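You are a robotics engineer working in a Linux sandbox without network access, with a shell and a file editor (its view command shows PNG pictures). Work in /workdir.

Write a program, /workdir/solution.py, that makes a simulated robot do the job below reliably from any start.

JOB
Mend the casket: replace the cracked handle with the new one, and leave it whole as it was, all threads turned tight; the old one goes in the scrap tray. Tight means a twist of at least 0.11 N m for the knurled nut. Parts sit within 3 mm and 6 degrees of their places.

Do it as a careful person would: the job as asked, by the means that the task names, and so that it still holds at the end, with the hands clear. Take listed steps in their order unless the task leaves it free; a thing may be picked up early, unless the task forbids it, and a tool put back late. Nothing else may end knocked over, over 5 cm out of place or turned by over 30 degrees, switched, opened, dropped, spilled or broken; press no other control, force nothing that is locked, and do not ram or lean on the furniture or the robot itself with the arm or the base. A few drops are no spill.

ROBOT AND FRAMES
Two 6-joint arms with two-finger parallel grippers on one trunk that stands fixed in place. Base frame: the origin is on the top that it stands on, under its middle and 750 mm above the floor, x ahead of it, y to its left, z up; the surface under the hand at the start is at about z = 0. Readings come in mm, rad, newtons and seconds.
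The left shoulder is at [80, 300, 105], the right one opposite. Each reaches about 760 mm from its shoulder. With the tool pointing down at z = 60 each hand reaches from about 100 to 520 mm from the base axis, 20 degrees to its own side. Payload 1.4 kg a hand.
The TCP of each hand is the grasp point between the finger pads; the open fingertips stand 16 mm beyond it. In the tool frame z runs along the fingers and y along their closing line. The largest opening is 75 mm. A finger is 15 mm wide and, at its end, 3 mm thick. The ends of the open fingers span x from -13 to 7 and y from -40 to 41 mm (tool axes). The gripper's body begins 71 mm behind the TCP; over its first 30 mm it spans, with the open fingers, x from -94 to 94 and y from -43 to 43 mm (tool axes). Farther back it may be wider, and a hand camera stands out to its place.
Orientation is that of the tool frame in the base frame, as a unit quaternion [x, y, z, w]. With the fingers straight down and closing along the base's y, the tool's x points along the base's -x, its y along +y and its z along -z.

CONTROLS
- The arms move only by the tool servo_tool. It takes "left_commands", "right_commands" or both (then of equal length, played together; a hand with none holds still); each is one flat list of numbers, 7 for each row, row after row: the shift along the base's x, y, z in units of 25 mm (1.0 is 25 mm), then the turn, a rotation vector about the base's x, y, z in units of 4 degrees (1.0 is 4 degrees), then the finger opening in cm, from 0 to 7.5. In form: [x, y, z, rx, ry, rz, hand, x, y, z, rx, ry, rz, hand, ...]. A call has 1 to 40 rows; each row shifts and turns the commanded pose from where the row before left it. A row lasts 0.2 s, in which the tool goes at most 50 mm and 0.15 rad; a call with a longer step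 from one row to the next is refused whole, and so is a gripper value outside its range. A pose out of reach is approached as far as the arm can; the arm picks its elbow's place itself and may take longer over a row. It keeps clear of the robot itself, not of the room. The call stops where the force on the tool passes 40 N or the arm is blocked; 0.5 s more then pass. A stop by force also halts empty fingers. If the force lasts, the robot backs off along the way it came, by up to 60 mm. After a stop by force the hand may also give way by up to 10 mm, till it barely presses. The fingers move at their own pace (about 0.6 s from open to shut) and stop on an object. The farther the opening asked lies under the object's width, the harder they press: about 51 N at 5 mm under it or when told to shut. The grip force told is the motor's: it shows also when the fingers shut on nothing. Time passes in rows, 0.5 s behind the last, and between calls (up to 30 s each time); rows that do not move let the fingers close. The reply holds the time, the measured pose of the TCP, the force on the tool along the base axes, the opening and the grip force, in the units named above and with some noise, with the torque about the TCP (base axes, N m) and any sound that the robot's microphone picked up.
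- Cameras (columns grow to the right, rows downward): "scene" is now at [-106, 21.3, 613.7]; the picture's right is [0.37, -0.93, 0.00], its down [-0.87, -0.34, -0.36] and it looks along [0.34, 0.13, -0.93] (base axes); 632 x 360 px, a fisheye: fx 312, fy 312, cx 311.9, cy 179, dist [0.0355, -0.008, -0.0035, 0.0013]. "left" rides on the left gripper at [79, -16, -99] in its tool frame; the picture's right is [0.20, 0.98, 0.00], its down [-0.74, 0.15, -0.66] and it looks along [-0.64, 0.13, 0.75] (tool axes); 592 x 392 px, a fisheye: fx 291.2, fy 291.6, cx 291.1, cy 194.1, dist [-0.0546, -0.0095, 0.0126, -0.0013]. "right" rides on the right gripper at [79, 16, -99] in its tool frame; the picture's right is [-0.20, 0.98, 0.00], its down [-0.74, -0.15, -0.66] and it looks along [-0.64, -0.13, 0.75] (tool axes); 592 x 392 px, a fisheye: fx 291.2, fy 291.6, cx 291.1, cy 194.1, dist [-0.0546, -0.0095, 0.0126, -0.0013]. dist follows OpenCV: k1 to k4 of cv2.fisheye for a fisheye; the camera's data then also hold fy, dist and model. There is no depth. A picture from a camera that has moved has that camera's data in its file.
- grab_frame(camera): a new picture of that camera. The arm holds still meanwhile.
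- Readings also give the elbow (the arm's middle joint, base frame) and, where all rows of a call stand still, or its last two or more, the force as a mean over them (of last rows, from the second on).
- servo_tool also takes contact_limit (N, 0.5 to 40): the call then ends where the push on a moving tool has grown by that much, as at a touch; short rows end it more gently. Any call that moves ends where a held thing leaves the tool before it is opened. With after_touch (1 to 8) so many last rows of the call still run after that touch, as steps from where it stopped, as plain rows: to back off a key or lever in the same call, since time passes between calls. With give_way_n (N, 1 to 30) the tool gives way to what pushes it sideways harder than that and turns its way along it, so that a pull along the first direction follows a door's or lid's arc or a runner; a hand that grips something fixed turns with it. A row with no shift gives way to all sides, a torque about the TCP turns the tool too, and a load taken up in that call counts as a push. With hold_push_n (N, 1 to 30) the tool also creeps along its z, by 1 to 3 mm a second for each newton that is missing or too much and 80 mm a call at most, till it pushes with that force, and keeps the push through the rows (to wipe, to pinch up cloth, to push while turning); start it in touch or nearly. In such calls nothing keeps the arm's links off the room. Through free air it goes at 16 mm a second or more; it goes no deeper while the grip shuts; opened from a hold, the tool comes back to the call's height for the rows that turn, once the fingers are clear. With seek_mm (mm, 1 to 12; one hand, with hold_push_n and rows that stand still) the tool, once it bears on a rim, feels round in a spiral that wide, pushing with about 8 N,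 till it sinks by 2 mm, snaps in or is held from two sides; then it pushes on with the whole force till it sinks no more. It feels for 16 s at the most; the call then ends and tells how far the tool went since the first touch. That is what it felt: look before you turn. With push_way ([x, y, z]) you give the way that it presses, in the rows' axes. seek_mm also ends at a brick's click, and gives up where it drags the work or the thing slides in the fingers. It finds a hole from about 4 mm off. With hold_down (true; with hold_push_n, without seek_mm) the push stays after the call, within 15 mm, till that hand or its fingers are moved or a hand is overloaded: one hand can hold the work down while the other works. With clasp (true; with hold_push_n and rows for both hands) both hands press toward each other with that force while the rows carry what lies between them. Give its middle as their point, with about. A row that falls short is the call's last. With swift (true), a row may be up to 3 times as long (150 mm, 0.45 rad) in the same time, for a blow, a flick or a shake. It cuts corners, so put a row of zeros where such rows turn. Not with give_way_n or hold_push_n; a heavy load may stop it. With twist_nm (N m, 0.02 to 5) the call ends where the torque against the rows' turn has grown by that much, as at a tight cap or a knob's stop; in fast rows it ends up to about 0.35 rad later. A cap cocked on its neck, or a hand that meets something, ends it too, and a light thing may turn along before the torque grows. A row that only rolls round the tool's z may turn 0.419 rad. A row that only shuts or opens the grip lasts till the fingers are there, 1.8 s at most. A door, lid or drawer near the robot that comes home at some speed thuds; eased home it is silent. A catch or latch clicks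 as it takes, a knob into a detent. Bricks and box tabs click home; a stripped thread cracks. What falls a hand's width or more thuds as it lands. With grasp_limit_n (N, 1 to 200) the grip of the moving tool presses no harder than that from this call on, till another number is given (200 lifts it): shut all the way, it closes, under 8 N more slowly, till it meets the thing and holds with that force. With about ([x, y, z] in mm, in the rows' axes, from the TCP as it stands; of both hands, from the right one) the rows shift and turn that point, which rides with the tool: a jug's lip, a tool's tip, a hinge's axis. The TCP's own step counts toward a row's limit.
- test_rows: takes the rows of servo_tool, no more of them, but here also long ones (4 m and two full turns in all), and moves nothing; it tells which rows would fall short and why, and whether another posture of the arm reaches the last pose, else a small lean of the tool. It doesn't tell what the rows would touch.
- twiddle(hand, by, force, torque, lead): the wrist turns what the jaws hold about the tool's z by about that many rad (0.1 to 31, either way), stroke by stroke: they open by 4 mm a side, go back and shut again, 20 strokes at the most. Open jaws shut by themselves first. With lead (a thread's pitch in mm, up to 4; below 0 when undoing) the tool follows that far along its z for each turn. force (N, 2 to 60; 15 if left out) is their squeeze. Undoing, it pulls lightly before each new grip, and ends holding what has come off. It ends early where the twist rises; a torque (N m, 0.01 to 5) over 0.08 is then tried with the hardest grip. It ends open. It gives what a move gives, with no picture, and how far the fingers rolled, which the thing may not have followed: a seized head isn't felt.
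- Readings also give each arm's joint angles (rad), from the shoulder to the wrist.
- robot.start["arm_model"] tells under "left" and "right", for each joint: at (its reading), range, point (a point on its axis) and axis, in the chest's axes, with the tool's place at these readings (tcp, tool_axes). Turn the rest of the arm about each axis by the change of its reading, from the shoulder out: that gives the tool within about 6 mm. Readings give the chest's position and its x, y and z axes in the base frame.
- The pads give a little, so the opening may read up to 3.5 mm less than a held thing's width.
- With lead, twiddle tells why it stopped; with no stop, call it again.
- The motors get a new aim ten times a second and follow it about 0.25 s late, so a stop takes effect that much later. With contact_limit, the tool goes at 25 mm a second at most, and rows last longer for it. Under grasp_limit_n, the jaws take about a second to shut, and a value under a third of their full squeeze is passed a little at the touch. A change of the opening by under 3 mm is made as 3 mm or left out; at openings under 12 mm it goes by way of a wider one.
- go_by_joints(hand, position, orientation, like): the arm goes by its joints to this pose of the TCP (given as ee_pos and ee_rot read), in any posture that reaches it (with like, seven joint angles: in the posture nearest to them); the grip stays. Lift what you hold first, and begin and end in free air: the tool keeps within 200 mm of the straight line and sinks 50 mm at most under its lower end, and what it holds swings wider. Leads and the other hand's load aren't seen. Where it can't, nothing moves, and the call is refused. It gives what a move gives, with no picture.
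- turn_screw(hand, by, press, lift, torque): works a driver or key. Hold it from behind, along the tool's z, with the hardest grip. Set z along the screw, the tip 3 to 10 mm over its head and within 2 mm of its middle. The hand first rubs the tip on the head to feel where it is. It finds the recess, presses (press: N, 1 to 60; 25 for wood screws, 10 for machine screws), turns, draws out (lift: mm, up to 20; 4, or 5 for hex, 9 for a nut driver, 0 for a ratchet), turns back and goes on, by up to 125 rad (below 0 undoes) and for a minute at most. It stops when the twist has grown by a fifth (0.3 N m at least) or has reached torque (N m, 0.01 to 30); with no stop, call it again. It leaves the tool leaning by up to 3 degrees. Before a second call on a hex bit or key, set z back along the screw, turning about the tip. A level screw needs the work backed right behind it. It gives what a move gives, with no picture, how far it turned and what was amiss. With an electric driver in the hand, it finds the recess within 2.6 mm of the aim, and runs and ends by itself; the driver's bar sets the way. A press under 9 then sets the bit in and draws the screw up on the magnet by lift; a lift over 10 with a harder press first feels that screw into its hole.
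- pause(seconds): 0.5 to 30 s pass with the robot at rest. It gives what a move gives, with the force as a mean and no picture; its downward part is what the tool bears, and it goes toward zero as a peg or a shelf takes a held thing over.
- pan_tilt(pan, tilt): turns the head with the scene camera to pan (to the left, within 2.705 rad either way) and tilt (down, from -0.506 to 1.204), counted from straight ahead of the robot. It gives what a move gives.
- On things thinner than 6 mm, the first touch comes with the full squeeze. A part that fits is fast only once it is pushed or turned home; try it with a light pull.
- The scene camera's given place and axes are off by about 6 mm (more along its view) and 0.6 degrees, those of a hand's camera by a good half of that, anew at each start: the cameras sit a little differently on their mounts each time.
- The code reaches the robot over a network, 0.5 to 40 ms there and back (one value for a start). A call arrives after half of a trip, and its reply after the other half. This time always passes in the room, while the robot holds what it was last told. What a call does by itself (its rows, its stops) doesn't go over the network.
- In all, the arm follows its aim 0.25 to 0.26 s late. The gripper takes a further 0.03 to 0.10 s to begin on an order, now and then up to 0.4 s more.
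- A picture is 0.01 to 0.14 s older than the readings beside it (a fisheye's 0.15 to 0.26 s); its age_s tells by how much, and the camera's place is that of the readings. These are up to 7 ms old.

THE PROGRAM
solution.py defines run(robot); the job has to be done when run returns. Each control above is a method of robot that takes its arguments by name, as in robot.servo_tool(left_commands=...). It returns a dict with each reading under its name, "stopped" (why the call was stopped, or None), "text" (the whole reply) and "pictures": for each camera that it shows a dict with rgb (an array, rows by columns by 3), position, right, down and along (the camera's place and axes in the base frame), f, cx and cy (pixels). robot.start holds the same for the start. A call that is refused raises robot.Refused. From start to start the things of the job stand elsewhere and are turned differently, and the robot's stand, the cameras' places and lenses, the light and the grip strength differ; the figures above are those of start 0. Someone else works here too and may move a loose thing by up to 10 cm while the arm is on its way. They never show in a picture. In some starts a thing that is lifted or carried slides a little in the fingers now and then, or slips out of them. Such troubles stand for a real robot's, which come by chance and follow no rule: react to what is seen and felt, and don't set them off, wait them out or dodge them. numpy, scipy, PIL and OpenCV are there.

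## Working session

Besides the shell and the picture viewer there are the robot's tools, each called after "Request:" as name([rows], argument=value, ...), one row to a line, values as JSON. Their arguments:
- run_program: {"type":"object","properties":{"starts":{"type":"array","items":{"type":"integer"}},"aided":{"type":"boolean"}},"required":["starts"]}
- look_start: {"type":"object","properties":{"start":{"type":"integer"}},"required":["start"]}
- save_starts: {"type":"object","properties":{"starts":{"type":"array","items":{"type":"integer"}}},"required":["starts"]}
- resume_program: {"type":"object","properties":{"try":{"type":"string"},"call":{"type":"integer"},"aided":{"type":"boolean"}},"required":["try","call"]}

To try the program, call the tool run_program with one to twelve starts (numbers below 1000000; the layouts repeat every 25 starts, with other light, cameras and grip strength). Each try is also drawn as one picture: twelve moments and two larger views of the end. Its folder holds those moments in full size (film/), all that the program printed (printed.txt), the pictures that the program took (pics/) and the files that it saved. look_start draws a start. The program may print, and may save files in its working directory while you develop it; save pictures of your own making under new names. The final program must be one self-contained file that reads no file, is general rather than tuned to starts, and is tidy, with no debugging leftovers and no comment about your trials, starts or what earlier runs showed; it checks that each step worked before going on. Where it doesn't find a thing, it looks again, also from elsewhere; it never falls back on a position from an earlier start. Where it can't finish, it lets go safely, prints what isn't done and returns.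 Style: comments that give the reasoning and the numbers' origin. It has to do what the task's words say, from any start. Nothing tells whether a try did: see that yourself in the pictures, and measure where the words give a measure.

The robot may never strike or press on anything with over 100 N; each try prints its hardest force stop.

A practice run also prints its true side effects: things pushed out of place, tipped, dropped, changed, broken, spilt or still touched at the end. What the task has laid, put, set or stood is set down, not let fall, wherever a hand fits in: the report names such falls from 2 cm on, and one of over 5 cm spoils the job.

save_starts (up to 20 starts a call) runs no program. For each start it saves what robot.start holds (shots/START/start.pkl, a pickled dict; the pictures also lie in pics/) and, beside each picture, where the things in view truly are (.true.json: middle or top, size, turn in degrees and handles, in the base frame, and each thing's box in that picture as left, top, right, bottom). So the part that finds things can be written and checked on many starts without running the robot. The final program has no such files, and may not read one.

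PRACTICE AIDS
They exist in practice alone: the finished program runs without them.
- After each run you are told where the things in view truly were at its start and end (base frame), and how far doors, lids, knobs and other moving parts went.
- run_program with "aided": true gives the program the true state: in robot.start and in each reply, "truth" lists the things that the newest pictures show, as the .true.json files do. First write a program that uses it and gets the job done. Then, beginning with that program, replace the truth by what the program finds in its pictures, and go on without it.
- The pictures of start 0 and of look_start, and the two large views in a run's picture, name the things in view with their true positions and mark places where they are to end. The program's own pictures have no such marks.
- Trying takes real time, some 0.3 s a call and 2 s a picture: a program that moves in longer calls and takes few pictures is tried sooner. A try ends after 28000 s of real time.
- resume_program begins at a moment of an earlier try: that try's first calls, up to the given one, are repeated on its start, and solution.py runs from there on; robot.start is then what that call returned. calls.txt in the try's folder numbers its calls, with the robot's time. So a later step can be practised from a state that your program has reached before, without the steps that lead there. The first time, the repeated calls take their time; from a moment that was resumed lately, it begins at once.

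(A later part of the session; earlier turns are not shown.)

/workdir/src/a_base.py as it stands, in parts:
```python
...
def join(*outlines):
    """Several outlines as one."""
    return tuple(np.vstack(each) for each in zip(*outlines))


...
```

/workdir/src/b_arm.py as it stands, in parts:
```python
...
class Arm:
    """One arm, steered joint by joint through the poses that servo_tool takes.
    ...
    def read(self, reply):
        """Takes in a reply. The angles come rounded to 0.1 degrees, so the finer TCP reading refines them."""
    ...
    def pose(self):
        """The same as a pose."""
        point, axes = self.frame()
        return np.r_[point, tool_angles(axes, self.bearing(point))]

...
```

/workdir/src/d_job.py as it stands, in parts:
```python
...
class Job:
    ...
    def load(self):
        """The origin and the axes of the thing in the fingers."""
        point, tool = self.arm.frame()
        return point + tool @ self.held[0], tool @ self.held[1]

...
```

```bash
cd /workdir; sed -n 47,99p runs/032_start207/dev.txt | cut -c1-230 | grep -v "^    s\(ight\|ink\)" | cut -c1-220; cat pic.py; cat > an53.py <<'E'
import pickle,sys,numpy as np
np.set_printoptions(precision=1,suppress=True,linewidth=220)
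L=pickle.load(open(f'runs/{sys.argv[1]}/log.pkl','rb'))
for i in range(int(sys.argv[2]),int(sys.argv[3])):
    n,kw,r=L[i]
    if n=='test_rows': continue
    if 'left_ee_pos' not in r: print(i,n); continue
    print(i,n,len(kw.get('left_commands',[]))//7,np.array(r['left_ee_pos']),'F',np.array(r['left_ft_force']),'w',r['left_gripper_width'],'q',np.round(r['left_joint angles'],2).tolist(),r.get('stopped'))
E
python3 an53.py 032_start207 630 652
```

```text
87 t153 fix (True, 669, 22, 2, 2) pinch [-78.9   1.6 113.9] w 37.0 F [ 5.  -1.9  2.8] Mz -0.01 cask [331.0, 116.0, 42.0] -84.0 0 col[-80   1  71]-84/0 nut[-80   1  81]-84/0
    on stud [-79.94  -0.01  74.64]
90 t158 fix (True, 624, 7, 2, 2) pinch [-82.1   2.2 112.1] w 37.0 F [ 6.  -1.6  3. ] Mz 0.07 cask [331.0, 116.0, 42.0] -84.0 0 col[-80   1  71]-84/0 nut[-80   1  81]-84/0
95 t163 fix (True, 670, 10, 1, 2) pinch [-80.5   0.1  82.4] w 37.0 F [-3.1  0.7  0.4] Mz 0.02 cask [331.0, 116.0, 42.0] -84.0 0 col[-80   1  71]-84/0 nut[-80   1  81]-84/0
    on stud [-80.    -0.01  74.86]
97 t168 turned 3.60 75.6 z83.0 [ 0.74 -0.36  0.59]  pinch [-81.3  -1.4  85. ] w 23.5 F [ 3.1 -1.   1.6] Mz -0.08 cask [331.0, 116.0, 42.0] -84.0 0 col[-80   1  71]-84/0 nut[-80   1  82]123/0
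102 t180 turned 3.60 76.1 z85.6 [ 0.14  0.16 -0.37]  pinch [-80.9  -1.8  86.3] w 23.8 F [ 2.9 -2.4  1.8] Mz -0.05 cask [331.0, 116.0, 42.0] -84.0 0 col[-80   1  71]-84/0 nut[-80   1  83]-31/0
104 t188 turned 3.60 76.7 z85.5 [ 0.55  0.09 -0.42]  pinch [-81.3  -1.4  85.9] w 23.9 F [ 2.  -1.9  2.2] Mz -0.04 cask [331.0, 116.0, 42.0] -84.0 0 col[-80   1  71]-84/0 nut[-80   1  83]173/0
106 t196 turned 3.60 77.3 z84.9 [ 0.66  0.65 -0.02]  pinch [-81.5  -1.5  85.1] w 23.9 F [ 2.  -1.5  1.4] Mz -0.05 cask [331.0, 116.0, 42.0] -84.0 0 col[-80   1  71]-84/0 nut[-80   1  84]16/0
108 t197 fix (True, 536, 17, 2, 2) pinch [-79.7   0.1  84.8] w 23.9 F [ 3.2 -1.8  1.3] Mz -0.06 cask [331.0, 116.0, 42.0] -84.0 0 col[-80   1  71]-84/0 nut[-80   1  84]17/0
110 t205 turned 3.60 77.9 z86.0 [0.26 0.89 0.12]  pinch [-78.   -0.4  86.7] w 23.6 F [ 2.9 -3.3  2.2] Mz -0.03 cask [331.0, 116.0, 42.0] -84.0 0 col[-80   1  71]-84/0 nut[-80   1  84]-142/0
112 t213 turned 3.60 78.4 z87.6 [ 0.83  0.26 -0.22]  pinch [-77.3  -0.8  87.8] w 23.6 F [ 4.  -2.8  1. ] Mz -0.02 cask [331.0, 116.0, 42.0] -84.0 0 col[-80   1  71]-84/0 nut[-80   1  85]65/0
114 t221 turned 3.60 79.0 z87.8 [ 1.12  0.31 -0.45]  pinch [-78.3  -0.8  88.1] w 23.8 F [ 3.2 -2.   1.3] Mz -0.06 cask [331.0, 116.0, 42.0] -84.0 0 col[-80   1  71]-84/0 nut[-80   1  85]-90/0
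116 t228 turned 3.60 79.6 z87.1 [ 1.09  0.22 -0.22]  pinch [-77.6  -0.8  88. ] w 24.0 F [ 3.9 -1.3  1.9] Mz -0.09 cask [331.0, 116.0, 42.0] -84.0 0 col[-80   1  71]-84/0 nut[-80   1  86]117/0
118 t230 fix (True, 528, 18, 1, 2) pinch [-77.4  -0.4  87.7] w 24.0 F [ 4.  -2.7  1. ] Mz -0.07 cask [331.0, 116.0, 42.0] -84.0 0 col[-80   1  71]-84/0 nut[-80   1  86]118/0
120 t238 turned 3.60 80.2 z88.8 [ 0.48  0.39 -0.48]  pinch [-77.7  -0.5  88.7] w 24.0 F [ 3.2 -1.4  0.6] Mz -0.05 cask [331.0, 116.0, 42.0] -84.0 0 col[-80   1  71]-84/0 nut[-80   1  87]-38/0
122 t246 turned 3.50 80.7 z87.5 [ 0.94  0.07 -0.04]  pinch [-78.1  -1.2  87.8] w 23.9 F [ 3.3 -1.8  1.5] Mz -0.04 cask [330.0, 117.0, 42.0] -84.0 0 col[-79   2  71]-84/0 nut[-79   1  87]159/0
126 t252 fix (True, 640, 9, 1, 2) pinch [-81.7   1.5  89.7] w 23.6 F [-0.4  0.9 -0.7] Mz -0.07 cask [330.0, 117.0, 42.0] -84.0 0 col[-79   2  71]-84/0 nut[-79   1  87]161/0
127 t257 turned 3.60 81.0 z89.7 [ 0.25  0.61 -0.49]  pinch [-80.5  -0.9  89.9] w 23.6 F [ 3.9 -1.5  3.8] Mz -0.04 cask [330.0, 117.0, 42.0] -84.0 0 col[-79   2  71]-84/0 nut[-80   1  88]5/1
129 t258 fix (True, 532, 11, 1, 2) pinch [-78.   -0.2  90.3] w 23.6 F [ 3.9 -1.2  3.4] Mz -0.05 cask [330.0, 117.0, 42.0] -84.0 0 col[-79   2  71]-84/0 nut[-80   2  88]6/1
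132 t261 fix (True, 519, 16, 4, 2) pinch [-77.8  -0.4  95.1] w 23.6 F [ 2.9 -1.8 -0.4] Mz -0.02 cask [330.0, 117.0, 42.0] -84.0 0 col[-79   2  71]-84/0 nut[-80   2  92]6/2
135 t263 fix (True, 477, 18, 1, 2) pinch [-79.6  -5.2  99.1] w 23.6 F [-0.4  0.2 -3.9] Mz -0.03 cask [330.0, 117.0, 42.0] -84.0 0 col[-79   2  71]-84/0 nut[-82  -3  96]6/2
Trouble: the left arm was stopped: stopped in row 14 (left hand): the held thing left the tool; the commanded pose is now the measured one
144 t274 fix (True, 636, 18, 3, 2) pinch [-51.   39.3 113.2] w 39.0 F [-4.3  1.4 -2.3] Mz 0.04 cask [330.0, 117.0, 42.0] -84.0 0 nut[-62  25  69]-65/6
147 t277 fix (True, 669, 20, 2, 2) pinch [-80.6   2.4 110. ] w 39.0 F [ 3.6 -2.3  0.7] Mz 0.03 cask [330.0, 117.0, 42.0] -84.0 0 col[-79   1  71]-84/0 nut[-62  25  69]-65/6
150 t279 fix (True, 695, 7, 6, 2) pinch [-27.3 -29.3 149.2] w 75.0 F [-3.4  4.3 -4.2] Mz -0.03 cask [330.0, 117.0, 42.0] -84.0 0 
153 t286 fix (True, 681, 25, 2, 2) pinch [-59.   24.  112.2] w 38.0 F [-1.1  0.5  1.9] Mz -0.07 cask [330.0, 117.0, 42.0] -84.0 0 col[-79   1  71]-84/0 nut[-62  25  69]-65/6
157 t290 fix (True, 977, 12, 1, 2) pinch [-60.9  22.7  70.3] w 23.8 F [ 0.9 -0.6 -0.5] Mz -0.01 cask [330.0, 117.0, 42.0] -84.0 0 col[-79   1  71]-84/0 nut[-61  24  70]-64/6
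    held [-0.08  0.2   8.31]
160 t293 fix (True, 800, 27, 2, 2) pinch [-61.6  21.5  97.8] w 23.8 F [-0.9 -0.3 -3.2] Mz 0.01 cask [330.0, 117.0, 42.0] -84.0 0 col[-79   1  71]-84/0 nut[-61  22  97]-64/7
163 t295 fix (True, 536, 24, 2, 2) pinch [-52.4  37.  101.6] w 23.8 F [-5.7  2.  -2.7] Mz -0.05 cask [330.0, 117.0, 42.0] -84.0 0 nut[-52  39 101]-64/6
175 t306 fix (True, 597, 44, 1, 2) pinch [-49.6  37.8  70.2] w 36.8 F [ 0.   2.3 -0.2] Mz -0.01 cask [330.0, 117.0, 42.0] -84.0 0 nut[-50  38  69]-63/0
== step 2 done at call 175
# pic.py cols scale run:call ...   (call = index in log of the grab_frame; crop with run:call:x0,y0,x1,y1)
import sys,cv2,numpy as np,pickle,glob
cols=int(sys.argv[1]); sc=float(sys.argv[2]); logs={}; ims=[]
for a in sys.argv[3:]:
    f=a.split(':'); run=f[0]
    if run not in logs: logs[run]=pickle.load(open(f'runs/{run}/log.pkl','rb'))
    for c in f[1].split(','):
        i=int(c)
        while logs[run][i][0]!='grab_frame': i+=1
        im=list(logs[run][i][2]['pictures'].values())[0]['rgb'][...,::-1].copy()
        if len(f)>2: x0,y0,x1,y1=map(int,f[2].split(',')); im=im[y0:y1,x0:x1]
        im=cv2.resize(im,None,fx=sc,fy=sc,interpolation=cv2.INTER_CUBIC if sc>1 else cv2.INTER_AREA)
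        cv2.putText(im,f'{run[4:]} {i}',(5,18),0,0.55,(0,255,255),1); ims.append(im)
H=max(i.shape[0] for i in ims); W=max(i.shape[1] for i in ims)
ims=[cv2.copyMakeBorder(i,0,H-i.shape[0],0,W-i.shape[1],0) for i in ims]
while len(ims)%cols: ims.append(ims[0]*0)
cv2.imwrite('pics/m1.png',np.vstack([np.hstack(ims[i:i+cols]) for i in range(0,len(ims),cols)]))
630 servo_tool 18 [173.4 236.1 145.6] F [ 1.9 -0.2  2.9] w 75.0 q [0.46, -0.4, 0.0, 2.06, 1.45, 1.54, 0.03] None
631 pause 0 [173.5 236.1 145.6] F [2.9 0.4 2.4] w 75.0 q [0.46, -0.4, 0.0, 2.06, 1.45, 1.54, 0.02] None
632 grab_frame
635 servo_tool 22 [227.6 178.1  70.2] F [-1.2  1.1  3.3] w 59.9 q [0.4, -0.32, 0.0, 2.32, 1.14, 1.53, 1.92] None
636 pause 0 [227.7 177.9  70. ] F [0.5 0.5 3.1] w 59.9 q [0.4, -0.32, 0.0, 2.32, 1.13, 1.53, 1.92] None
637 grab_frame
638 servo_tool 2 [230.4 177.1  70.3] F [-0.1  0.3 -1.3] w 39.8 q [0.4, -0.32, 0.0, 2.32, 1.12, 1.53, 1.91] None
639 servo_tool 6 [232.1 177.   51. ] F [-3.9  2.5 19.5] w 39.5 q [0.4, -0.33, 0.0, 2.4, 1.01, 1.54, 1.92] None
640 servo_tool 2 [230.2 178.   48.3] F [-8.1  5.5 30.7] w 39.4 q [0.4, -0.33, 0.0, 2.41, 1.01, 1.54, 1.92] None
641 servo_tool 2 [230.8 178.4  48.3] F [-10.3   4.3  32.2] w 39.2 q [0.39, -0.33, 0.0, 2.41, 1.0, 1.54, 1.92] None
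642 servo_tool 2 [230.3 177.6  48.3] F [-9.4  6.8 33.6] w 39.2 q [0.4, -0.33, 0.0, 2.41, 1.0, 1.54, 1.92] None
643 servo_tool 8 [231.8 176.8  51.2] F [-6.8  3.7 19. ] w 39.5 q [0.4, -0.3, 0.0, 2.38, 1.04, 1.54, 1.92] None
644 servo_tool 9 [231.9 177.4  51.8] F [-6.8  3.  19.7] w 39.4 q [0.39, -0.25, 0.0, 2.34, 1.08, 1.54, 1.92] None
645 servo_tool 10 [231.3 177.3  51.9] F [-5.   3.  21.6] w 39.4 q [0.4, -0.2, 0.0, 2.3, 1.12, 1.54, 1.92] None
646 servo_tool 2 [232.5 176.1  48.9] F [ 2.2 -1.4  0.9] w 0.0 q [0.39, -0.18, 0.0, 2.3, 1.1, 1.53, 1.92] None
647 servo_tool 1 [232.8 175.9  48.7] F [0.5 0.6 2.7] w 0.0 q [0.39, -0.18, 0.0, 2.3, 1.1, 1.53, 1.92] None
648 servo_tool 2 [229.5 176.   49.7] F [0.1 0.5 3.4] w 35.9 q [0.39, -0.18, 0.0, 2.3, 1.12, 1.52, 1.92] None
649 servo_tool 8 [229.4 177.9 137.6] F [-0.9 -1.  -3.1] w 36.0 q [0.38, -0.28, 0.0, 2.02, 1.44, 1.51, 1.9] None
650 go_by_joints 0 [228.6 178.1 137.3] F [-1.2 -0.7 -0.3] w 36.0 q [0.38, -0.28, 0.0, 2.02, 1.44, 1.52, 1.9] None
651 servo_tool 19 [171.2 234.2 142.6] F [ 2.8 -0.5  1.6] w 75.0 q [0.48, -0.39, 0.0, 2.06, 1.45, 1.54, 0.04] None
```

```bash
cd /workdir; python3 pic.py 3 0.75 032_start207:632,637,653,658,684,701,722,728,734; cat > an54.py <<'E'
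import pickle,sys,numpy as np
L=pickle.load(open(f'runs/{sys.argv[1]}/log.pkl','rb'))
for i in range(int(sys.argv[2]),int(sys.argv[3])):
    n,kw,r=L[i]
    t=[t for t in r.get('truth',[]) if t['name']==sys.argv[4]]
    if t and n=='grab_frame': print(i,n,t[0].get('centre'),t[0].get('yaw'),t[0].get('tilt'))
E
python3 an54.py 032_start207 260 752 "new handle"
```

```text
263 grab_frame [154.0, 261.0, 18.0] -100.0 0
612 grab_frame [154.0, 261.0, 18.0] -100.0 0
632 grab_frame [232.0, 211.0, 18.0] -95.0 0
637 grab_frame [232.0, 211.0, 18.0] -95.0 0
653 grab_frame [235.0, 211.0, 18.0] -95.0 0
658 grab_frame [235.0, 211.0, 18.0] -95.0 0
679 grab_frame [235.0, 211.0, 18.0] -95.0 0
684 grab_frame [235.0, 211.0, 18.0] -95.0 0
701 grab_frame [223.0, 212.0, 18.0] -97.0 1
704 grab_frame [224.0, 212.0, 114.0] -97.0 0
708 grab_frame [224.0, 212.0, 118.0] -96.0 1
722 grab_frame [216.0, 214.0, 18.0] -96.0 0
728 grab_frame [216.0, 214.0, 18.0] -96.0 0
734 grab_frame [221.0, 213.0, 18.0] -98.0 0
737 grab_frame [219.0, 214.0, 114.0] -97.0 1
740 grab_frame [219.0, 214.0, 118.0] -97.0 1
```

View /workdir/pics/m1.png

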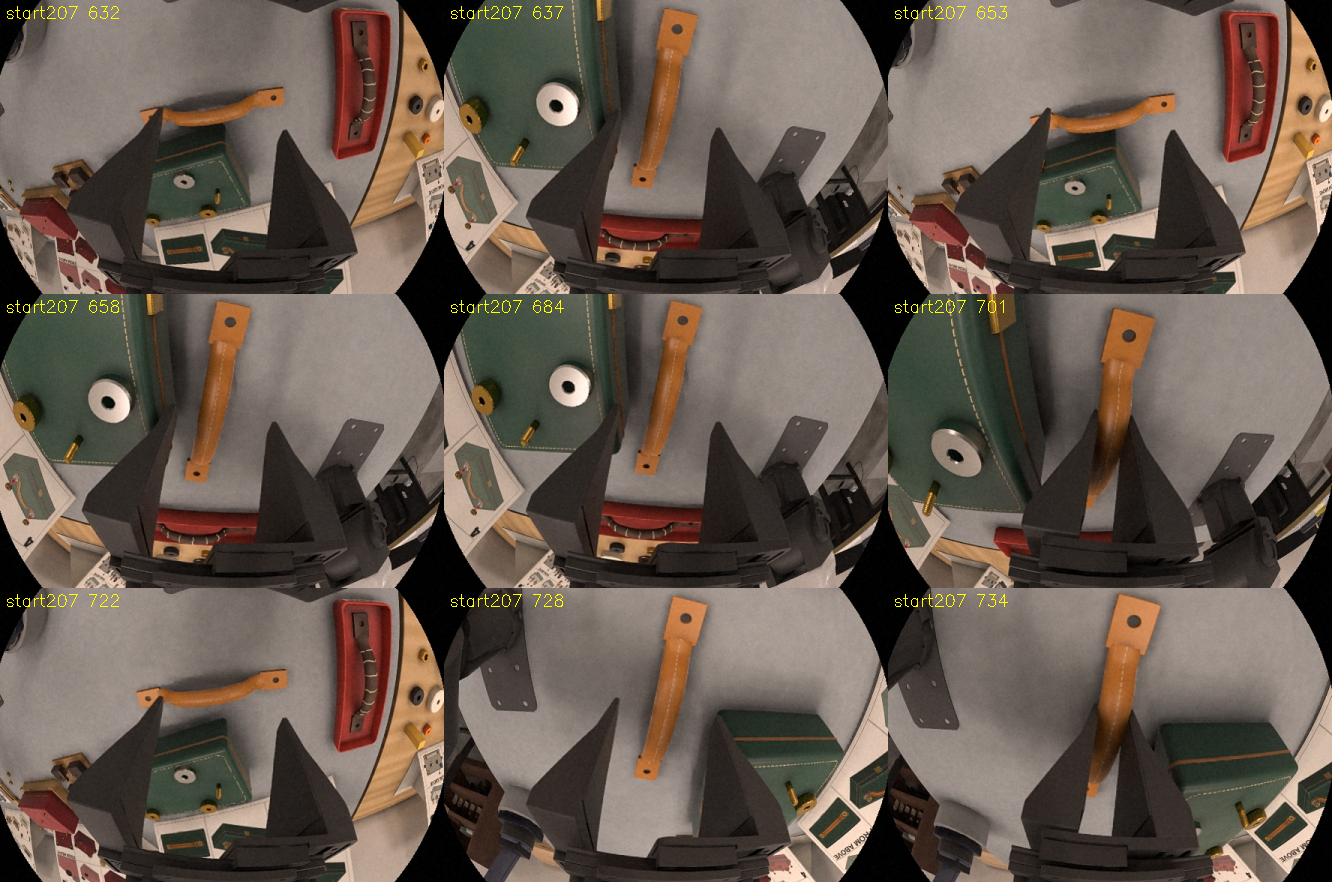

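```bash
cd /workdir; grep -n "def take_new" -A52 old/v6/d_job.py | cut -c1-150; cat > an55.py <<'E'
import pickle,sys,numpy as np,types
src=''.join(open(f'src/{f}').read() for f in ('a_base.py','b_arm.py','c_vis.py','d_job.py'))
exec(src); note=lambda *a:None
np.set_printoptions(precision=1,suppress=True,linewidth=220)
run=sys.argv[1]
L=pickle.load(open(f'runs/{run}/log.pkl','rb')); st=pickle.load(open(f'runs/{run}/state5.pkl','rb'))
rb=types.SimpleNamespace(start=L[0][2]); a=Arm(rb,'left'); a.eye,a.offsets=st['arms'][0][:2]
for i in range(int(sys.argv[2]),int(sys.argv[3])):
    n,kw,r=L[i]
    if 'left_ee_pos' not in r or n=='test_rows': continue
    a.read(r); p=a.pose(); print(i,n,len(kw.get('left_commands',[]))//7,p[:3],np.degrees(p[3:]),a.force,a.width, (a.q*1e3).round())
E
python3 an55.py 032_start207 630 648;python3 an55.py 032_start207 682 702; python3 an55.py 032_start207 726 735
```

```text
744:    def take_new(self):
745-        """Grips the new handle. Gives the turn that lines it up with the studs, or None if it was only moved."""
746-        found = self.find("new handle", self.behind)
747-        for _ in range(4):
748-            (arm, yaw, yaw2, lean, tilt, offset, target), direct = self.plan_renewal(found)
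749-            if arm is not self.arm:
750-                self.use(arm)
751-                found = self.find("new handle", self.behind)
752-                continue
753-            # A last look from just above it, for it may have been moved meanwhile.
754-            self.travel(handle_grip(found, yaw, found[3] + 58 - bow(offset)[0], lean, tilt, offset), 60, 125)
755-            before, found = found, self.glance("new handle")
756-            if found is None:
757-                found = self.find("new handle", self.behind)
758-            elif np.linalg.norm(found[:2] - before[:2]) < 15 and abs(align(found[2] - yaw)) < 0.15:
759-                break
760-        else:
761-            raise Trouble("the new handle keeps moving")
762-        turn, yaw = yaw2 - yaw, yaw + align(found[2] - yaw)
763-        level = min(found[3], LID - 1)   # on the lid it is only roughly known, but the pads are long
764-        arm.grip(40)
765-        self.reach_down(handle_grip(found, yaw, level, lean, tilt, offset))
766-        self.hold(np.r_[found[:2], level], spin(UP, yaw))
767-        self.shut(BOW_WIDTH)
768-        if direct:
769-            self.things["free place"], self.rest = found[:3], self.carrying(self.load()[0])
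770-            self.view = arm.look()
771-            self.check_handle(True)
772-            return yaw2 - yaw
773-        self.things["new handle"] = target
774-        if level > LID / 2:
775-            self.rest = self.carrying(np.r_[target[:2], 12], turn)
776-            self.carry_off()
777-        else:
778-            arm.move(self.carrying(self.load()[0] + 6 * UP), self.carrying(np.r_[target[:2], level + 5]), step=8)
779-            self.drawn = True
780-        self.touch_down()
781-        self.release()
782-        return None
783-
784-    def renew(self):
785-        """Lowers the new handle over both studs."""
786-        self.use(self.nearer(self.tracker.casket))
787-        for _ in range(4):
788-            turn = self.take_new()
789-            if turn is not None:
790-                break
791-        else:
792-            raise Trouble("the new handle stays out of reach")
793-        arm, pose = self.arm, self.arm.pose()
794-        lifted = self.aloft(pose, 122)
795-        lifted[2] += 120 * np.linalg.norm(lifted[4:] - pose[4:])   # leaning farther dips one end
796-        arm.move(self.leaning(pose + [0, 0, 25, 0, 0, 0]), step=10)
630 servo_tool 18 [171.7 243.2 135.4] [-26.9   0.5  -0.2] [ 1.9 -0.2  2.9] 75.0 [ 461. -403. 2058. 1452. 1537.   26.]
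631 pause 0 [171.8 243.1 135.4] [-27.6   0.5  -0.3] [2.9 0.4 2.4] 75.0 [ 463. -403. 2058. 1451. 1536.   16.]
635 servo_tool 22 [223.  184.   57.3] [85.  -0.   1.1] [-1.2  1.1  3.3] 59.9 [ 398. -319. 2317. 1135. 1535. 1915.]
636 pause 0 [223.  183.7  57.1] [85.  -0.2  1.1] [0.5 0.5 3.1] 59.9 [ 398. -319. 2319. 1133. 1533. 1915.]
638 servo_tool 2 [225.8 182.9  57.2] [85.  -0.3  0.4] [-0.1  0.3 -1.3] 39.8 [ 396. -319. 2319. 1121. 1534. 1913.]
639 servo_tool 6 [228.  182.8  37.9] [85.4 -0.7 -1.6] [-3.9  2.5 19.5] 39.5 [ 398. -330. 2405. 1010. 1539. 1923.]
640 servo_tool 2 [225.8 183.5  35.2] [85.1 -0.5 -1.1] [-8.1  5.5 30.7] 39.4 [ 399. -327. 2414. 1007. 1540. 1919.]
641 servo_tool 2 [226.6 184.3  35.2] [85.3 -0.5 -1.2] [-10.3   4.3  32.2] 39.2 [ 395. -327. 2414. 1005. 1541. 1918.]
642 servo_tool 2 [226.  183.3  35.2] [85.1 -0.5 -1.2] [-9.4  6.8 33.6] 39.2 [ 399. -327. 2415. 1005. 1539. 1918.]
643 servo_tool 8 [227.3 182.6  38.3] [85.3 -0.2  0.4] [-6.8  3.7 19. ] 39.5 [ 398. -295. 2379. 1036. 1537. 1920.]
644 servo_tool 9 [226.8 183.6  39.1] [85.4  0.7  3.1] [-6.8  3.  19.7] 39.4 [ 394. -246. 2339. 1078. 1537. 1919.]
645 servo_tool 10 [225.6 183.7  39.6] [85.3  1.6  5.9] [-5.   3.  21.6] 39.4 [ 395. -198. 2302. 1118. 1536. 1919.]
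646 servo_tool 2 [226.8 182.3  36.6] [85.3  1.3  6.2] [ 2.2 -1.4  0.9] 0.0 [ 393. -183. 2304. 1105. 1529. 1917.]
647 servo_tool 1 [227.1 182.   36.4] [85.3  1.2  6.2] [0.5 0.6 2.7] 0.0 [ 393. -183. 2304. 1103. 1528. 1916.]
682 servo_tool 22 [227.1 186.1  66.2] [84.4  0.1 -0.3] [-1.8  1.8 16.7] 59.8 [ 387. -336. 2292. 1154. 1544. 1895.]
683 pause 0 [227.2 186.2  66.1] [84.4  0.1 -0.5] [-1.9  2.7 17.1] 59.8 [ 387. -339. 2295. 1151. 1545. 1895.]
685 servo_tool 2 [225.6 187.9  57.2] [84.7  0.5  0.6] [ 0.   0.1 -3.8] 39.7 [ 383. -320. 2317. 1131. 1546. 1895.]
686 servo_tool 6 [218.9 185.   27.4] [83.2 -0.6  1.6] [-4.2  0.  19.8] 39.1 [ 389. -291. 2423. 1007. 1524. 1876.]
687 servo_tool 2 [219.7 186.1  25.3] [83.6 -0.4  1.3] [-6.4 -0.6 22.6] 38.9 [ 386. -293. 2432.  995. 1528. 1880.]
688 servo_tool 2 [220.1 186.   25.1] [84.1 -0.4  1.3] [-8.7  1.3 24.8] 38.9 [ 386. -291. 2432.  994. 1528. 1887.]
689 servo_tool 2 [220.3 185.7  25. ] [84.6 -0.4  1.3] [-8.4  1.  26.1] 38.9 [ 388. -291. 2433.  994. 1528. 1897.]
690 servo_tool 3 [219.  185.   27.3] [84.4 -0.4  2.4] [-5.7  2.1 14. ] 39.2 [ 389. -279. 2415. 1017. 1523. 1897.]
691 servo_tool 1 [218.4 184.9  26.4] [84.4 -0.3  2.7] [-6.6  1.6 13.8] 39.2 [ 391. -274. 2415. 1017. 1523. 1897.]
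692 servo_tool 1 [218.4 185.2  25.7] [84.4 -0.3  2.9] [-6.8  0.5 15.4] 39.2 [ 388. -269. 2414. 1017. 1522. 1895.]
693 servo_tool 1 [217.8 185.   25.1] [84.4 -0.2  3.2] [-7.   1.3 14.7] 39.2 [ 390. -264. 2414. 1018. 1522. 1897.]
694 servo_tool 1 [217.2 185.3  24.7] [84.5 -0.2  3.8] [-6.9  0.5 14.7] 39.2 [ 387. -256. 2410. 1023. 1519. 1895.]
695 servo_tool 1 [216.9 185.3  24.2] [84.5 -0.2  3.9] [-6.8  0.8 16.6] 39.2 [ 388. -254. 2411. 1023. 1519. 1895.]
696 servo_tool 3 [212.4 185.9  19.2] [84.4  0.5  6.5] [-0.9 -0.3  3.2] 39.6 [ 392. -213. 2404. 1036. 1517. 1898.]
697 servo_tool 3 [212.9 185.8  20.3] [84.3  0.4  6.3] [ 3.  -0.1 -0.2] 39.6 [ 392. -218. 2402. 1038. 1517. 1897.]
698 servo_tool 1 [213.1 185.5  21.7] [84.3  0.3  5.8] [ 2.8 -0.3  0.3] 39.6 [ 393. -227. 2403. 1038. 1517. 1897.]
699 servo_tool 2 [214.  185.2  21.4] [84.4  0.2  5.7] [-1.1  0.1  3.8] 17.8 [ 391. -225. 2403. 1034. 1516. 1897.]
700 pause 0 [214.  185.2  21.4] [84.4  0.2  5.7] [-1.6  1.6  3.5] 17.8 [ 391. -225. 2403. 1034. 1516. 1897.]
726 servo_tool 15 [209.7 244.6  52.2] [-96.4  -0.3  -1.6] [-0.3  1.8  1.9] 59.8 [  589.  -332.  2348.  1126.  1534. -1061.]
727 pause 0 [212.8 242.3  51.1] [-96.4  -0.   -0.9] [-0.6  1.6  1.9] 59.8 [  590.  -328.  2348.  1109.  1535. -1059.]
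729 servo_tool 2 [213.1 242.5  51.1] [-96.4  -0.2  -0.9] [-0.9  1.3  0. ] 39.7 [  590.  -325.  2347.  1109.  1537. -1059.]
730 servo_tool 5 [215.5 241.7  17.1] [-96.9  -0.2  -0.6] [-0.1  0.3  2.9] 39.7 [  592.  -277.  2456.   947.  1541. -1066.]
731 servo_tool 4 [218.9 239.2  22.7] [-96.9   0.9   1.5] [ 2.5 -0.8 -1.3] 39.7 [  592.  -314.  2454.   946.  1540. -1065.]
732 servo_tool 2 [219.2 238.9  23.2] [-96.8   1.    1.7] [0.3 0.2 0.7] 18.0 [  591.  -318.  2454.   945.  1539. -1064.]
733 pause 0 [219.2 238.9  23.2] [-96.8   1.    1.7] [-0.4  1.3  0.3] 18.0 [  591.  -318.  2454.   945.  1539. -1064.]
```

```bash
cd /workdir; sed -n 5,68p runs/032_start222/dev.txt | grep -v "^    s\(ight\|ink\)" | cut -c1-215; sed -n 470,496p runs/032_start222/dev.txt | grep -v "^    s\(ight\|ink\)" | cut -c1-215; sed -n 535,555p runs/032_start222/dev.txt | grep -v "^    s\(ight\|ink\)" | cut -c1-215; grep -h SOUND runs/032_*/dev.txt | cut -c1-150 | head -20
```

```text
16 t20 fix (True, 654, 14, 6, 3) pinch [ 79.    4.9 109.6] w 38.0 F [ 6.  -2.9  2. ] Mz -0.04 cask [323.0, 122.0, 42.0] -97.0 0 col[80 -1 71]-97/0 nut[80 -1 81]-97/0
    on stud [79.93  0.   74.64]
19 t25 fix (True, 591, 15, 2, 3) pinch [ 80.7  -0.1 110.9] w 38.0 F [ 4.7 -2.   1.7] Mz 0.05 cask [323.0, 122.0, 42.0] -97.0 0 col[80 -1 71]-97/0 nut[80 -1 81]-97/0
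23 t29 fix (True, 609, 14, 1, 3) pinch [78.5  0.4 83.8] w 38.0 F [ 1.9 -0.2 -1.3] Mz -0.01 cask [323.0, 122.0, 42.0] -97.0 0 col[80 -1 71]-97/0 nut[80 -1 81]-97/0
    on stud [79.98 -0.1  75.04]
25 t34 turned 3.60 75.6 z83.3 [ 0.34 -0.07  0.48]  pinch [82.9 -0.6 83.1] w 23.8 F [ 4.2 -2.3  1.8] Mz -0.05 cask [323.0, 122.0, 42.0] -97.0 0 col[80 -1 71]-97/0 nut[80 -1 82]107/0
27 t42 turned 3.60 76.1 z86.1 [ 0.03 -0.54  0.01]  pinch [79.7 -0.4 86.3] w 23.6 F [ 3.9 -2.4  0.7] Mz -0.06 cask [323.0, 122.0, 42.0] -97.0 0 col[80 -1 71]-97/0 nut[80 -1 83]-49/0
29 t50 turned 3.60 76.7 z85.3 [0.38 0.16 0.06]  pinch [82.5 -0.9 85.7] w 23.4 F [ 2.7 -1.8  1.3] Mz -0.07 cask [323.0, 122.0, 42.0] -97.0 0 col[80 -1 71]-97/0 nut[80 -1 83]156/0
31 t58 turned 3.60 77.3 z86.9 [ 0.32 -0.26 -0.34]  pinch [80.4 -0.8 87. ] w 23.6 F [ 3.6 -1.5  0.8] Mz -0.06 cask [323.0, 122.0, 42.0] -97.0 0 col[80 -1 71]-97/0 nut[80 -1 84]3/0
33 t58 fix (True, 526, 17, 1, 3) pinch [79.3 -0.1 87.4] w 23.6 F [ 4.  -1.5  0.5] Mz -0.04 cask [323.0, 122.0, 42.0] -97.0 0 col[80 -1 71]-97/0 nut[80 -1 84]4/0
35 t67 turned 3.60 77.9 z87.3 [ 0.45 -0.48 -0.71]  pinch [78.9 -0.  87.3] w 23.6 F [ 5.  -3.6  2. ] Mz -0.06 cask [323.0, 122.0, 42.0] -97.0 0 col[80 -1 71]-97/0 nut[80 -1 84]-150/0
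37 t75 turned 3.60 78.4 z85.4 [ 1.39 -0.57 -0.15]  pinch [79.5  0.1 85.2] w 23.8 F [ 3.3 -2.2  0.8] Mz -0.1 cask [323.0, 122.0, 42.0] -97.0 0 col[80 -1 71]-97/0 nut[80 -1 85]54/0
39 t83 turned 3.60 79.0 z87.7 [ 0.64 -0.85 -0.35]  pinch [78.3 -0.3 87.2] w 24.0 F [ 4.5 -3.2  0.8] Mz -0.06 cask [323.0, 122.0, 42.0] -97.0 0 col[80 -2 71]-97/0 nut[80 -2 85]-101/0
41 t91 turned 3.60 79.6 z87.2 [ 0.39 -0.43 -0.12]  pinch [79.8 -0.6 87. ] w 23.8 F [ 3.3 -1.9  0.7] Mz -0.07 cask [323.0, 122.0, 42.0] -97.0 0 col[80 -2 71]-97/0 nut[80 -2 86]104/0
43 t92 fix (True, 524, 14, 2, 3) pinch [79.5 -0.1 87. ] w 23.8 F [ 3.2 -1.3  1.4] Mz -0.07 cask [323.0, 122.0, 42.0] -97.0 0 col[80 -2 71]-97/0 nut[80 -2 86]105/0
45 t100 turned 3.60 80.2 z88.6 [ 0.89 -0.42 -0.3 ]  pinch [78.9  0.2 88. ] w 23.6 F [ 4.2 -1.8 -0.1] Mz -0.07 cask [323.0, 122.0, 42.0] -97.0 0 col[80 -2 71]-97/0 nut[80 -2 87]-52/0
47 t108 turned 3.50 80.7 z87.8 [ 0.87 -0.94  0.05]  pinch [77.8  0.2 87.3] w 23.6 F [ 5.7 -2.2  2. ] Mz -0.08 cask [323.0, 122.0, 42.0] -97.0 0 col[80 -2 71]-97/0 nut[80 -2 87]149/0
51 t113 fix (True, 584, 9, 0, 3) pinch [80.8 -0.5 89. ] w 23.8 F [-1.1  0.2 -0.4] Mz -0.07 cask [323.0, 122.0, 42.0] -97.0 0 col[80 -2 71]-97/0 nut[80 -2 87]151/0
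52 t119 turned 3.60 81.0 z89.0 [ 1.08 -0.73 -0.28]  pinch [80.1 -0.9 89. ] w 23.8 F [ 4.  -1.7  2.9] Mz -0.07 cask [323.0, 122.0, 42.0] -97.0 0 col[80 -2 71]-97/0 nut[81 -2 88]-4/1
54 t120 fix (True, 529, 15, 0, 3) pinch [79.4 -0.1 89.5] w 23.8 F [ 4.8 -1.4  3.6] Mz -0.05 cask [323.0, 122.0, 42.0] -97.0 0 col[80 -2 71]-97/0 nut[81 -2 88]-3/1
57 t123 fix (True, 518, 8, 1, 3) pinch [79.3 -0.1 94.1] w 23.8 F [ 0.2  0.  -2.4] Mz 0.01 cask [323.0, 122.0, 42.0] -97.0 0 col[80 -2 71]-97/0 nut[81 -2 92]-3/2
60 t125 fix (True, 534, 16, 2, 3) pinch [ 79.3  -1.2 102.8] w 0.0 F [ 1.   0.4 -2.8] Mz -0.02 cask [323.0, 122.0, 42.0] -97.0 0 col[80 -2 71]-97/0 nut[80 -2 87]2/0
Trouble: the fingers are 0 mm apart, not 24
Trouble in letting go: the left arm was stopped: stopped in row 1 (left hand): the held thing left the tool; the commanded pose is now the measured one
67 t133 fix (True, 656, 16, 3, 3) pinch [ 79.9   0.7 112.9] w 38.0 F [-4.6  2.4 -3.2] Mz 0.04 cask [323.0, 122.0, 42.0] -97.0 0 col[80 -2 71]-97/0 nut[80 -2 87]2/0
    on stud [79.88  0.   80.35]
70 t139 fix (True, 609, 11, 1, 3) pinch [ 79.4   4.1 111.3] w 38.0 F [ 4.1 -0.8  2.9] Mz 0.05 cask [323.0, 122.0, 42.0] -97.0 0 col[80 -2 71]-97/0 nut[80 -2 87]2/0
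74 t142 fix (True, 601, 19, 3, 3) pinch [77.8 -0.3 88. ] w 38.0 F [-0.7 -0.8 -2.7] Mz 0.05 cask [323.0, 122.0, 42.0] -97.0 0 col[80 -2 71]-97/0 nut[80 -2 87]2/0
    on stud [79.96 -0.15 80.83]
78 t145 fix (True, 611, 14, 0, 3) pinch [78.4  0.7 89.5] w 23.8 F [-0.4 -0.9 -0.5] Mz 0.01 cask [323.0, 122.0, 42.0] -97.0 0 col[80 -2 71]-97/0 nut[80 -2 87]2/0
Trouble: the left arm was stopped: stopped in row 15 (left hand): the held thing left the tool; the commanded pose is now the measured one
87 t156 fix (True, 675, 15, 6, 3) pinch [ 81.   -2.2 111.4] w 39.0 F [-0.5  1.4  2.8] Mz 0.06 cask [322.0, 123.0, 42.0] -97.0 0 col[80 -1 71]-96/0 nut[80 -1 87]-18/0
    on stud [79.88  0.01 80.4 ]
90 t162 fix (True, 574, 14, 2, 3) pinch [ 79.6   1.  109.1] w 39.0 F [ 4.  -1.6  2.2] Mz 0.06 cask [322.0, 123.0, 42.0] -97.0 0 col[80 -1 71]-96/0 nut[80 -1 87]-18/0
93 t164 fix (True, 623, 24, 2, 3) pinch [79.6  0.7 88.5] w 39.0 F [-0.7 -1.2  1.6] Mz 0.1 cask [322.0, 123.0, 42.0] -97.0 0 col[80 -1 71]-96/0 nut[80 -1 87]-18/0
    on stud [79.96 -0.15 80.97]
97 t167 fix (True, 596, 15, 2, 3) pinch [79.6  0.2 87.3] w 23.4 F [0.2 0.2 1.2] Mz 0.01 cask [322.0, 123.0, 42.0] -96.0 0 col[80 -3 71]-96/0 nut[80 -2 87]-18/0
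98 t173 turned 3.60 81.0 z87.3 [ 0.64 -0.34  0.58]  pinch [82.   0.7 86.8] w 23.4 F [ 3.9 -1.2  3.8] Mz -0.05 cask [322.0, 123.0, 42.0] -96.0 0 col[80 -3 71]-96/0 nut[81 -2 88]-173/1
100 t174 fix (True, 527, 16, 2, 3) pinch [80.4 -0.4 87.5] w 23.4 F [ 3.8 -2.5  2.8] Mz -0.06 cask [322.0, 123.0, 42.0] -96.0 0 col[80 -3 71]-96/0 nut[81 -3 88]-172/1
103 t176 fix (True, 521, 14, 1, 3) pinch [80.5 -0.5 91.6] w 23.4 F [ 3.9 -1.2 -0.3] Mz 0.01 cask [322.0, 123.0, 42.0] -96.0 0 col[80 -3 71]-96/0 nut[81 -3 92]-172/2
106 t178 fix (True, 515, 17, 0, 3) pinch [80.7  2.3 96.7] w 23.4 F [-1.5  0.5 -2.6] Mz 0.01 cask [322.0, 123.0, 42.0] -96.0 0 col[80 -3 71]-96/0 nut[80  0 97]-172/1
109 t184 fix (True, 567, 11, 4, 3) pinch [52.2 36.9 97.7] w 23.4 F [-4.2  4.1 -2.5] Mz 0.06 cask [322.0, 123.0, 42.0] -96.0 0 nut[53 36 97]85/0
124 t196 fix (True, 610, 10, 1, 3) pinch [50.2 37.7 68.6] w 36.4 F [-1.3 -0.4 -0.6] Mz -0.05 cask [322.0, 123.0, 42.0] -96.0 0 nut[50 36 69]84/0
== step 1 done at call 124
620 t833 turned -3.60 77.0 z86.2 [ 0.15 -1.39  0.16]  pinch [-80.6  -0.   86. ] w 23.6 F [ 3.3 -3.3  2.9] Mz 0.05 cask [320.0, 122.0, 42.0] -97.0 0 col[-79  -2  71]-98/0 nut[-80  -2  83]-131/0
622 t841 turned -3.60 76.4 z84.9 [ 0.13 -1.34  0.62]  pinch [-80.8  -0.1  85.2] w 23.6 F [ 3.2 -2.3  1.9] Mz 0.09 cask [320.0, 122.0, 42.0] -97.0 0 col[-79  -2  71]-98/0 nut[-80  -2  83]23/0
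624 t842 fix (True, 620, 7, 2, 3) pinch [-79.9  -0.4  85.2] w 23.6 F [ 3.4 -3.1  0.9] Mz 0.09 cask [320.0, 122.0, 42.0] -97.0 0 col[-79  -2  71]-98/0 nut[-80  -2  83]21/0
626 t850 turned -3.60 75.8 z87.1 [-0.08 -1.32  0.03]  pinch [-80.   -0.9  87.4] w 23.8 F [ 3.8 -2.1  2.1] Mz 0.08 cask [320.0, 121.0, 42.0] -97.0 0 col[-79  -2  71]-98/0 nut[-79  -2  82]177/0
628 t856 turned -0.90 75.7 z85.4 [-0.43 -0.89 -0.08]  pinch [-80.6   3.   84.4] w 24.0 F [-4.6  3.5  0.9] Mz 0.03 cask [320.0, 121.0, 42.0] -97.0 0 col[-79  -2  71]-98/0 nut[-80  -2  82]126/0
629 t857 turned -0.40 75.6 z84.4 [-0.43 -0.89 -0.08]  pinch [-79.3   2.5  84.3] w 24.0 F [-5.7  5.3 -0.3] Mz 0.06 cask [320.0, 121.0, 42.0] -97.0 0 col[-79  -2  71]-98/0 nut[-80  -2  82]102/0
630 t858 turned -0.40 75.6 z84.3 [-0.43 -0.89 -0.08]  pinch [-78.6   2.1  84.4] w 24.0 F [-5.7  5.9  0.6] Mz 0.07 cask [320.0, 121.0, 42.0] -97.0 0 col[-79  -2  71]-98/0 nut[-80  -2  82]80/0
631 t860 turned -0.40 75.5 z84.4 [-0.43 -0.89 -0.08]  pinch [-78.5   0.8  85. ] w 24.0 F [ 4.6 -4.5  3.1] Mz 0.02 cask [320.0, 121.0, 42.0] -97.0 0 col[-79  -2  71]-98/0 nut[-80  -2  82]57/0
632 t861 turned -0.40 75.4 z85.0 [-0.43 -0.89 -0.08]  pinch [-78.6   0.1  85.1] w 24.0 F [ 6.  -6.   2.6] Mz 0.07 cask [320.0, 121.0, 42.0] -97.0 0 col[-79  -2  71]-98/0 nut[-80  -2  82]33/0
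633 t862 turned -0.40 75.4 z85.1 [-0.43 -0.89 -0.08]  pinch [-78.6  -0.7  85.1] w 24.0 F [ 4.7 -4.9  2.9] Mz 0.11 cask [320.0, 121.0, 42.0] -97.0 0 col[-79  -2  71]-98/0 nut[-80  -2  82]11/0
634 t864 turned -0.40 75.3 z85.1 [-0.43 -0.89 -0.08]  pinch [-79.3  -0.8  84.9] w 24.0 F [ 4.4 -4.7  2.3] Mz 0.05 cask [320.0, 121.0, 42.0] -97.0 0 col[-79  -2  71]-98/0 nut[-80  -2  82]-12/0
635 t865 turned -0.30 75.3 z84.9 [-0.43 -0.89 -0.08]  pinch [-79.4  -1.9  84.8] w 24.0 F [ 3.6 -2.7  0.7] Mz 0.07 cask [320.0, 121.0, 42.0] -97.0 0 col[-79  -2  71]-98/0 nut[-80  -2  82]-29/0
637 t870 turned -0.40 75.2 z84.6 [ 0.11 -1.24 -0.04]  pinch [-81.    2.   83.9] w 23.8 F [-3.5  2.5  0.5] Mz 0.08 cask [320.0, 121.0, 42.0] -97.0 0 col[-79  -2  71]-98/0 nut[-80  -2  82]-51/0
638 t872 turned -0.40 75.1 z83.9 [ 0.11 -1.24 -0.04]  pinch [-80.    2.1  83.9] w 23.8 F [-5.5  5.1 -0.3] Mz 0.1 cask [320.0, 121.0, 42.0] -97.0 0 col[-79  -2  71]-98/0 nut[-80  -2  82]-74/0
639 t873 turned -0.40 75.1 z83.9 [ 0.11 -1.24 -0.04]  pinch [-79.6   2.   84.2] w 23.8 F [-6.1  6.  -0.1] Mz 0.06 cask [320.0, 121.0, 42.0] -97.0 0 col[-79  -2  71]-98/0 nut[-80  -2  82]-96/0
640 t874 turned -0.40 75.0 z84.2 [ 0.11 -1.24 -0.04]  pinch [-79.    1.7  84.2] w 23.8 F [-4.5  4.5 -0.4] Mz 0.03 cask [320.0, 121.0, 42.0] -97.0 0 col[-79  -2  71]-98/0 nut[-80  -2  81]-119/0
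641 t876 turned -0.40 75.0 z84.2 [ 0.11 -1.24 -0.04]  pinch [-79.4   0.8  84.9] w 23.8 F [ 4.8 -4.9  1.5] Mz 0.16 cask [320.0, 121.0, 42.0] -97.0 0 col[-79  -2  71]-98/0 nut[-80  -2  81]-141/0
642 t878 turned -0.40 75.0 z84.9 [ 0.11 -1.24 -0.04]  pinch [-79.9   0.1  85. ] w 23.2 F [ 4.2 -3.6  2. ] Mz 0.34 cask [320.0, 121.0, 42.0] -97.0 0 col[-79  -2  71]-99/0 nut[-80  -2  81]-153/0
644 t881 turned -0.16 75.0 z84.6 [-0.23 -0.8  -0.07]  pinch [-80.7   1.   84.3] w 23.8 F [-4.5  4.8  0.4] Mz 0.33 cask [320.0, 121.0, 42.0] -97.0 0 col[-79  -2  71]-99/0 nut[-80  -2  81]-156/0
645 t882 turned -0.16 75.0 z84.3 [-0.23 -0.8  -0.07]  pinch [-79.7   1.1  84.5] w 23.8 F [-5.1  5.6 -0.2] Mz 0.26 cask [320.0, 121.0, 42.0] -97.0 0 col[-79  -2  71]-99/0 nut[-80  -2  81]-156/0
646 t884 turned -0.16 75.0 z84.5 [-0.23 -0.8  -0.07]  pinch [-79.8   0.9  84.6] w 23.6 F [-5.7  5.5 -0.1] Mz 0.18 cask [320.0, 121.0, 42.0] -97.0 0 col[-79  -2  71]-99/0 nut[-80  -2  81]-156/0
647 t885 turned -0.16 75.0 z84.6 [-0.23 -0.8  -0.07]  pinch [-81.    0.1  85.1] w 23.6 F [ 4.9 -4.4  2.2] Mz 0.41 cask [320.0, 121.0, 42.0] -97.0 0 col[-79  -2  71]-99/0 nut[-80  -2  81]-158/0
648 t886 turned -0.16 75.0 z85.1 [-0.23 -0.8  -0.07]  pinch [-79.8   0.7  85.3] w 23.8 F [ 4.4 -4.5  2.6] Mz 0.3 cask [320.0, 121.0, 42.0] -97.0 0 col[-79  -2  71]-99/0 nut[-80  -2  81]-159/0
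650 t887 fix (True, 647, 13, 2, 3) pinch [-79.2   0.3  85.7] w 23.8 F [ 4.5 -5.8  2.6] Mz 0.25 cask [320.0, 121.0, 42.0] -97.0 0 col[-79  -2  71]-99/0 nut[-80  -2  81]-159/0
    on stud [-79.91  -0.1   74.9 ]
== step 9 done at call 652
716 t1011 turned -0.40 75.6 z84.1 [ 0.24 -0.1   0.49]  pinch [81.1  2.1 84.3] w 23.6 F [-5.8  3.6 -0.5] Mz 0.06 cask [321.0, 121.0, 42.0] -97.0 0 col[81 -2 71]-98/0 nut[80 -2 82]-58/0
717 t1012 turned -0.40 75.5 z84.3 [ 0.24 -0.1   0.49]  pinch [82.   1.6 84.8] w 23.6 F [ 5.9 -1.3  2.2] Mz 0.07 cask [321.0, 121.0, 42.0] -97.0 0 col[81 -2 71]-98/0 nut[80 -2 82]-80/0
718 t1014 turned -0.40 75.4 z84.8 [ 0.24 -0.1   0.49]  pinch [81.9  1.1 84.8] w 23.6 F [ 5.2 -1.4  2.5] Mz 0.09 cask [321.0, 121.0, 42.0] -97.0 0 col[81 -2 71]-98/0 nut[80 -2 82]-103/0
719 t1015 turned -0.40 75.4 z84.8 [ 0.24 -0.1   0.49]  pinch [82.3  0.1 84.8] w 23.6 F [ 4.4 -0.6  1.7] Mz 0.08 cask [321.0, 121.0, 42.0] -97.0 0 col[81 -2 71]-98/0 nut[80 -2 82]-126/0
720 t1016 turned -0.40 75.3 z84.8 [ 0.24 -0.1   0.49]  pinch [82.2 -0.6 84.6] w 23.6 F [ 5.7 -1.3  2.6] Mz 0.02 cask [321.0, 121.0, 42.0] -97.0 0 col[81 -2 71]-98/0 nut[80 -2 82]-149/0
721 t1017 turned -0.30 75.3 z84.6 [ 0.24 -0.1   0.49]  pinch [82.1 -1.5 84.9] w 23.6 F [ 3.8 -0.9  1.2] Mz 0.07 cask [321.0, 121.0, 42.0] -97.0 0 col[81 -2 71]-98/0 nut[80 -2 82]-166/0
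723 t1023 turned -0.40 75.2 z84.7 [ 0.24 -0.06  0.51]  pinch [78.2  0.7 84.1] w 23.6 F [-4.4  2.3 -0.6] Mz 0.05 cask [321.0, 121.0, 42.0] -97.0 0 col[81 -2 71]-98/0 nut[80 -2 82]171/0
724 t1024 turned -0.40 75.1 z84.1 [ 0.24 -0.06  0.51]  pinch [79.5  1.6 84.1] w 23.6 F [-4.9  0.8  0.7] Mz 0.1 cask [321.0, 121.0, 42.0] -97.0 0 col[81 -2 71]-98/0 nut[80 -2 82]148/0
725 t1025 turned -0.40 75.1 z84.1 [ 0.24 -0.06  0.51]  pinch [80.1  1.8 84.3] w 23.6 F [-5.8  3.2  0. ] Mz 0.1 cask [321.0, 121.0, 42.0] -97.0 0 col[81 -2 71]-98/0 nut[80 -2 82]125/0
726 t1027 turned -0.40 75.0 z84.3 [ 0.24 -0.06  0.51]  pinch [81.1  2.  84.2] w 23.6 F [-5.1  3.3 -0.3] Mz 0.07 cask [321.0, 121.0, 42.0] -97.0 0 col[81 -2 71]-98/0 nut[80 -2 81]102/0
727 t1028 turned -0.40 75.0 z84.2 [ 0.24 -0.06  0.51]  pinch [80.9  1.7 84.8] w 23.6 F [4.8 0.8 2.9] Mz 0.15 cask [321.0, 121.0, 42.0] -97.0 0 col[81 -2 71]-98/0 nut[80 -2 81]79/0
728 t1029 turned -0.40 75.0 z84.8 [ 0.24 -0.06  0.51]  pinch [81.   0.7 85. ] w 23.8 F [5.8 0.  2.1] Mz 0.34 cask [321.0, 121.0, 42.0] -97.0 0 col[81 -2 71]-98/0 nut[80 -2 81]61/0
730 t1033 turned -0.16 75.0 z84.7 [-0.72  0.06  0.42]  pinch [79.7 -1.2 84.3] w 23.8 F [-5.5  3.  -0.7] Mz 0.18 cask [321.0, 121.0, 42.0] -97.0 0 col[80 -2 71]-98/0 nut[80 -2 81]61/0
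731 t1034 turned -0.16 75.0 z84.3 [-0.72  0.06  0.42]  pinch [79.3 -1.5 84.2] w 23.2 F [-3.9  2.  -0.4] Mz 0.28 cask [321.0, 121.0, 42.0] -97.0 0 col[80 -2 71]-98/0 nut[80 -2 81]61/0
732 t1036 turned -0.16 75.0 z84.2 [-0.72  0.06  0.42]  pinch [80.  -1.4 84.5] w 23.6 F [ 3.8 -1.8  2.3] Mz 0.47 cask [321.0, 121.0, 42.0] -97.0 0 col[80 -2 71]-98/0 nut[80 -2 81]57/0
733 t1037 turned -0.16 75.0 z84.5 [-0.72  0.06  0.42]  pinch [79.1 -1.5 84.6] w 23.8 F [ 5.  -0.8  3.5] Mz 0.37 cask [321.0, 121.0, 42.0] -97.0 0 col[80 -2 71]-98/0 nut[80 -2 81]56/0
734 t1038 turned -0.16 75.0 z84.6 [-0.72  0.06  0.42]  pinch [79.8 -0.9 84.5] w 23.6 F [ 6.8 -1.2  2.3] Mz 0.19 cask [321.0, 121.0, 42.0] -97.0 0 col[80 -2 71]-98/0 nut[80 -2 81]56/0
736 t1039 fix (True, 646, 7, 3, 3) pinch [79.8 -0.2 85.1] w 23.6 F [ 5.3 -0.9  2.8] Mz 0.17 cask [321.0, 121.0, 42.0] -97.0 0 col[80 -2 71]-98/0 nut[80 -2 81]56/0
    on stud [80.12 -0.05 74.87]
== step 10 done at call 738
```

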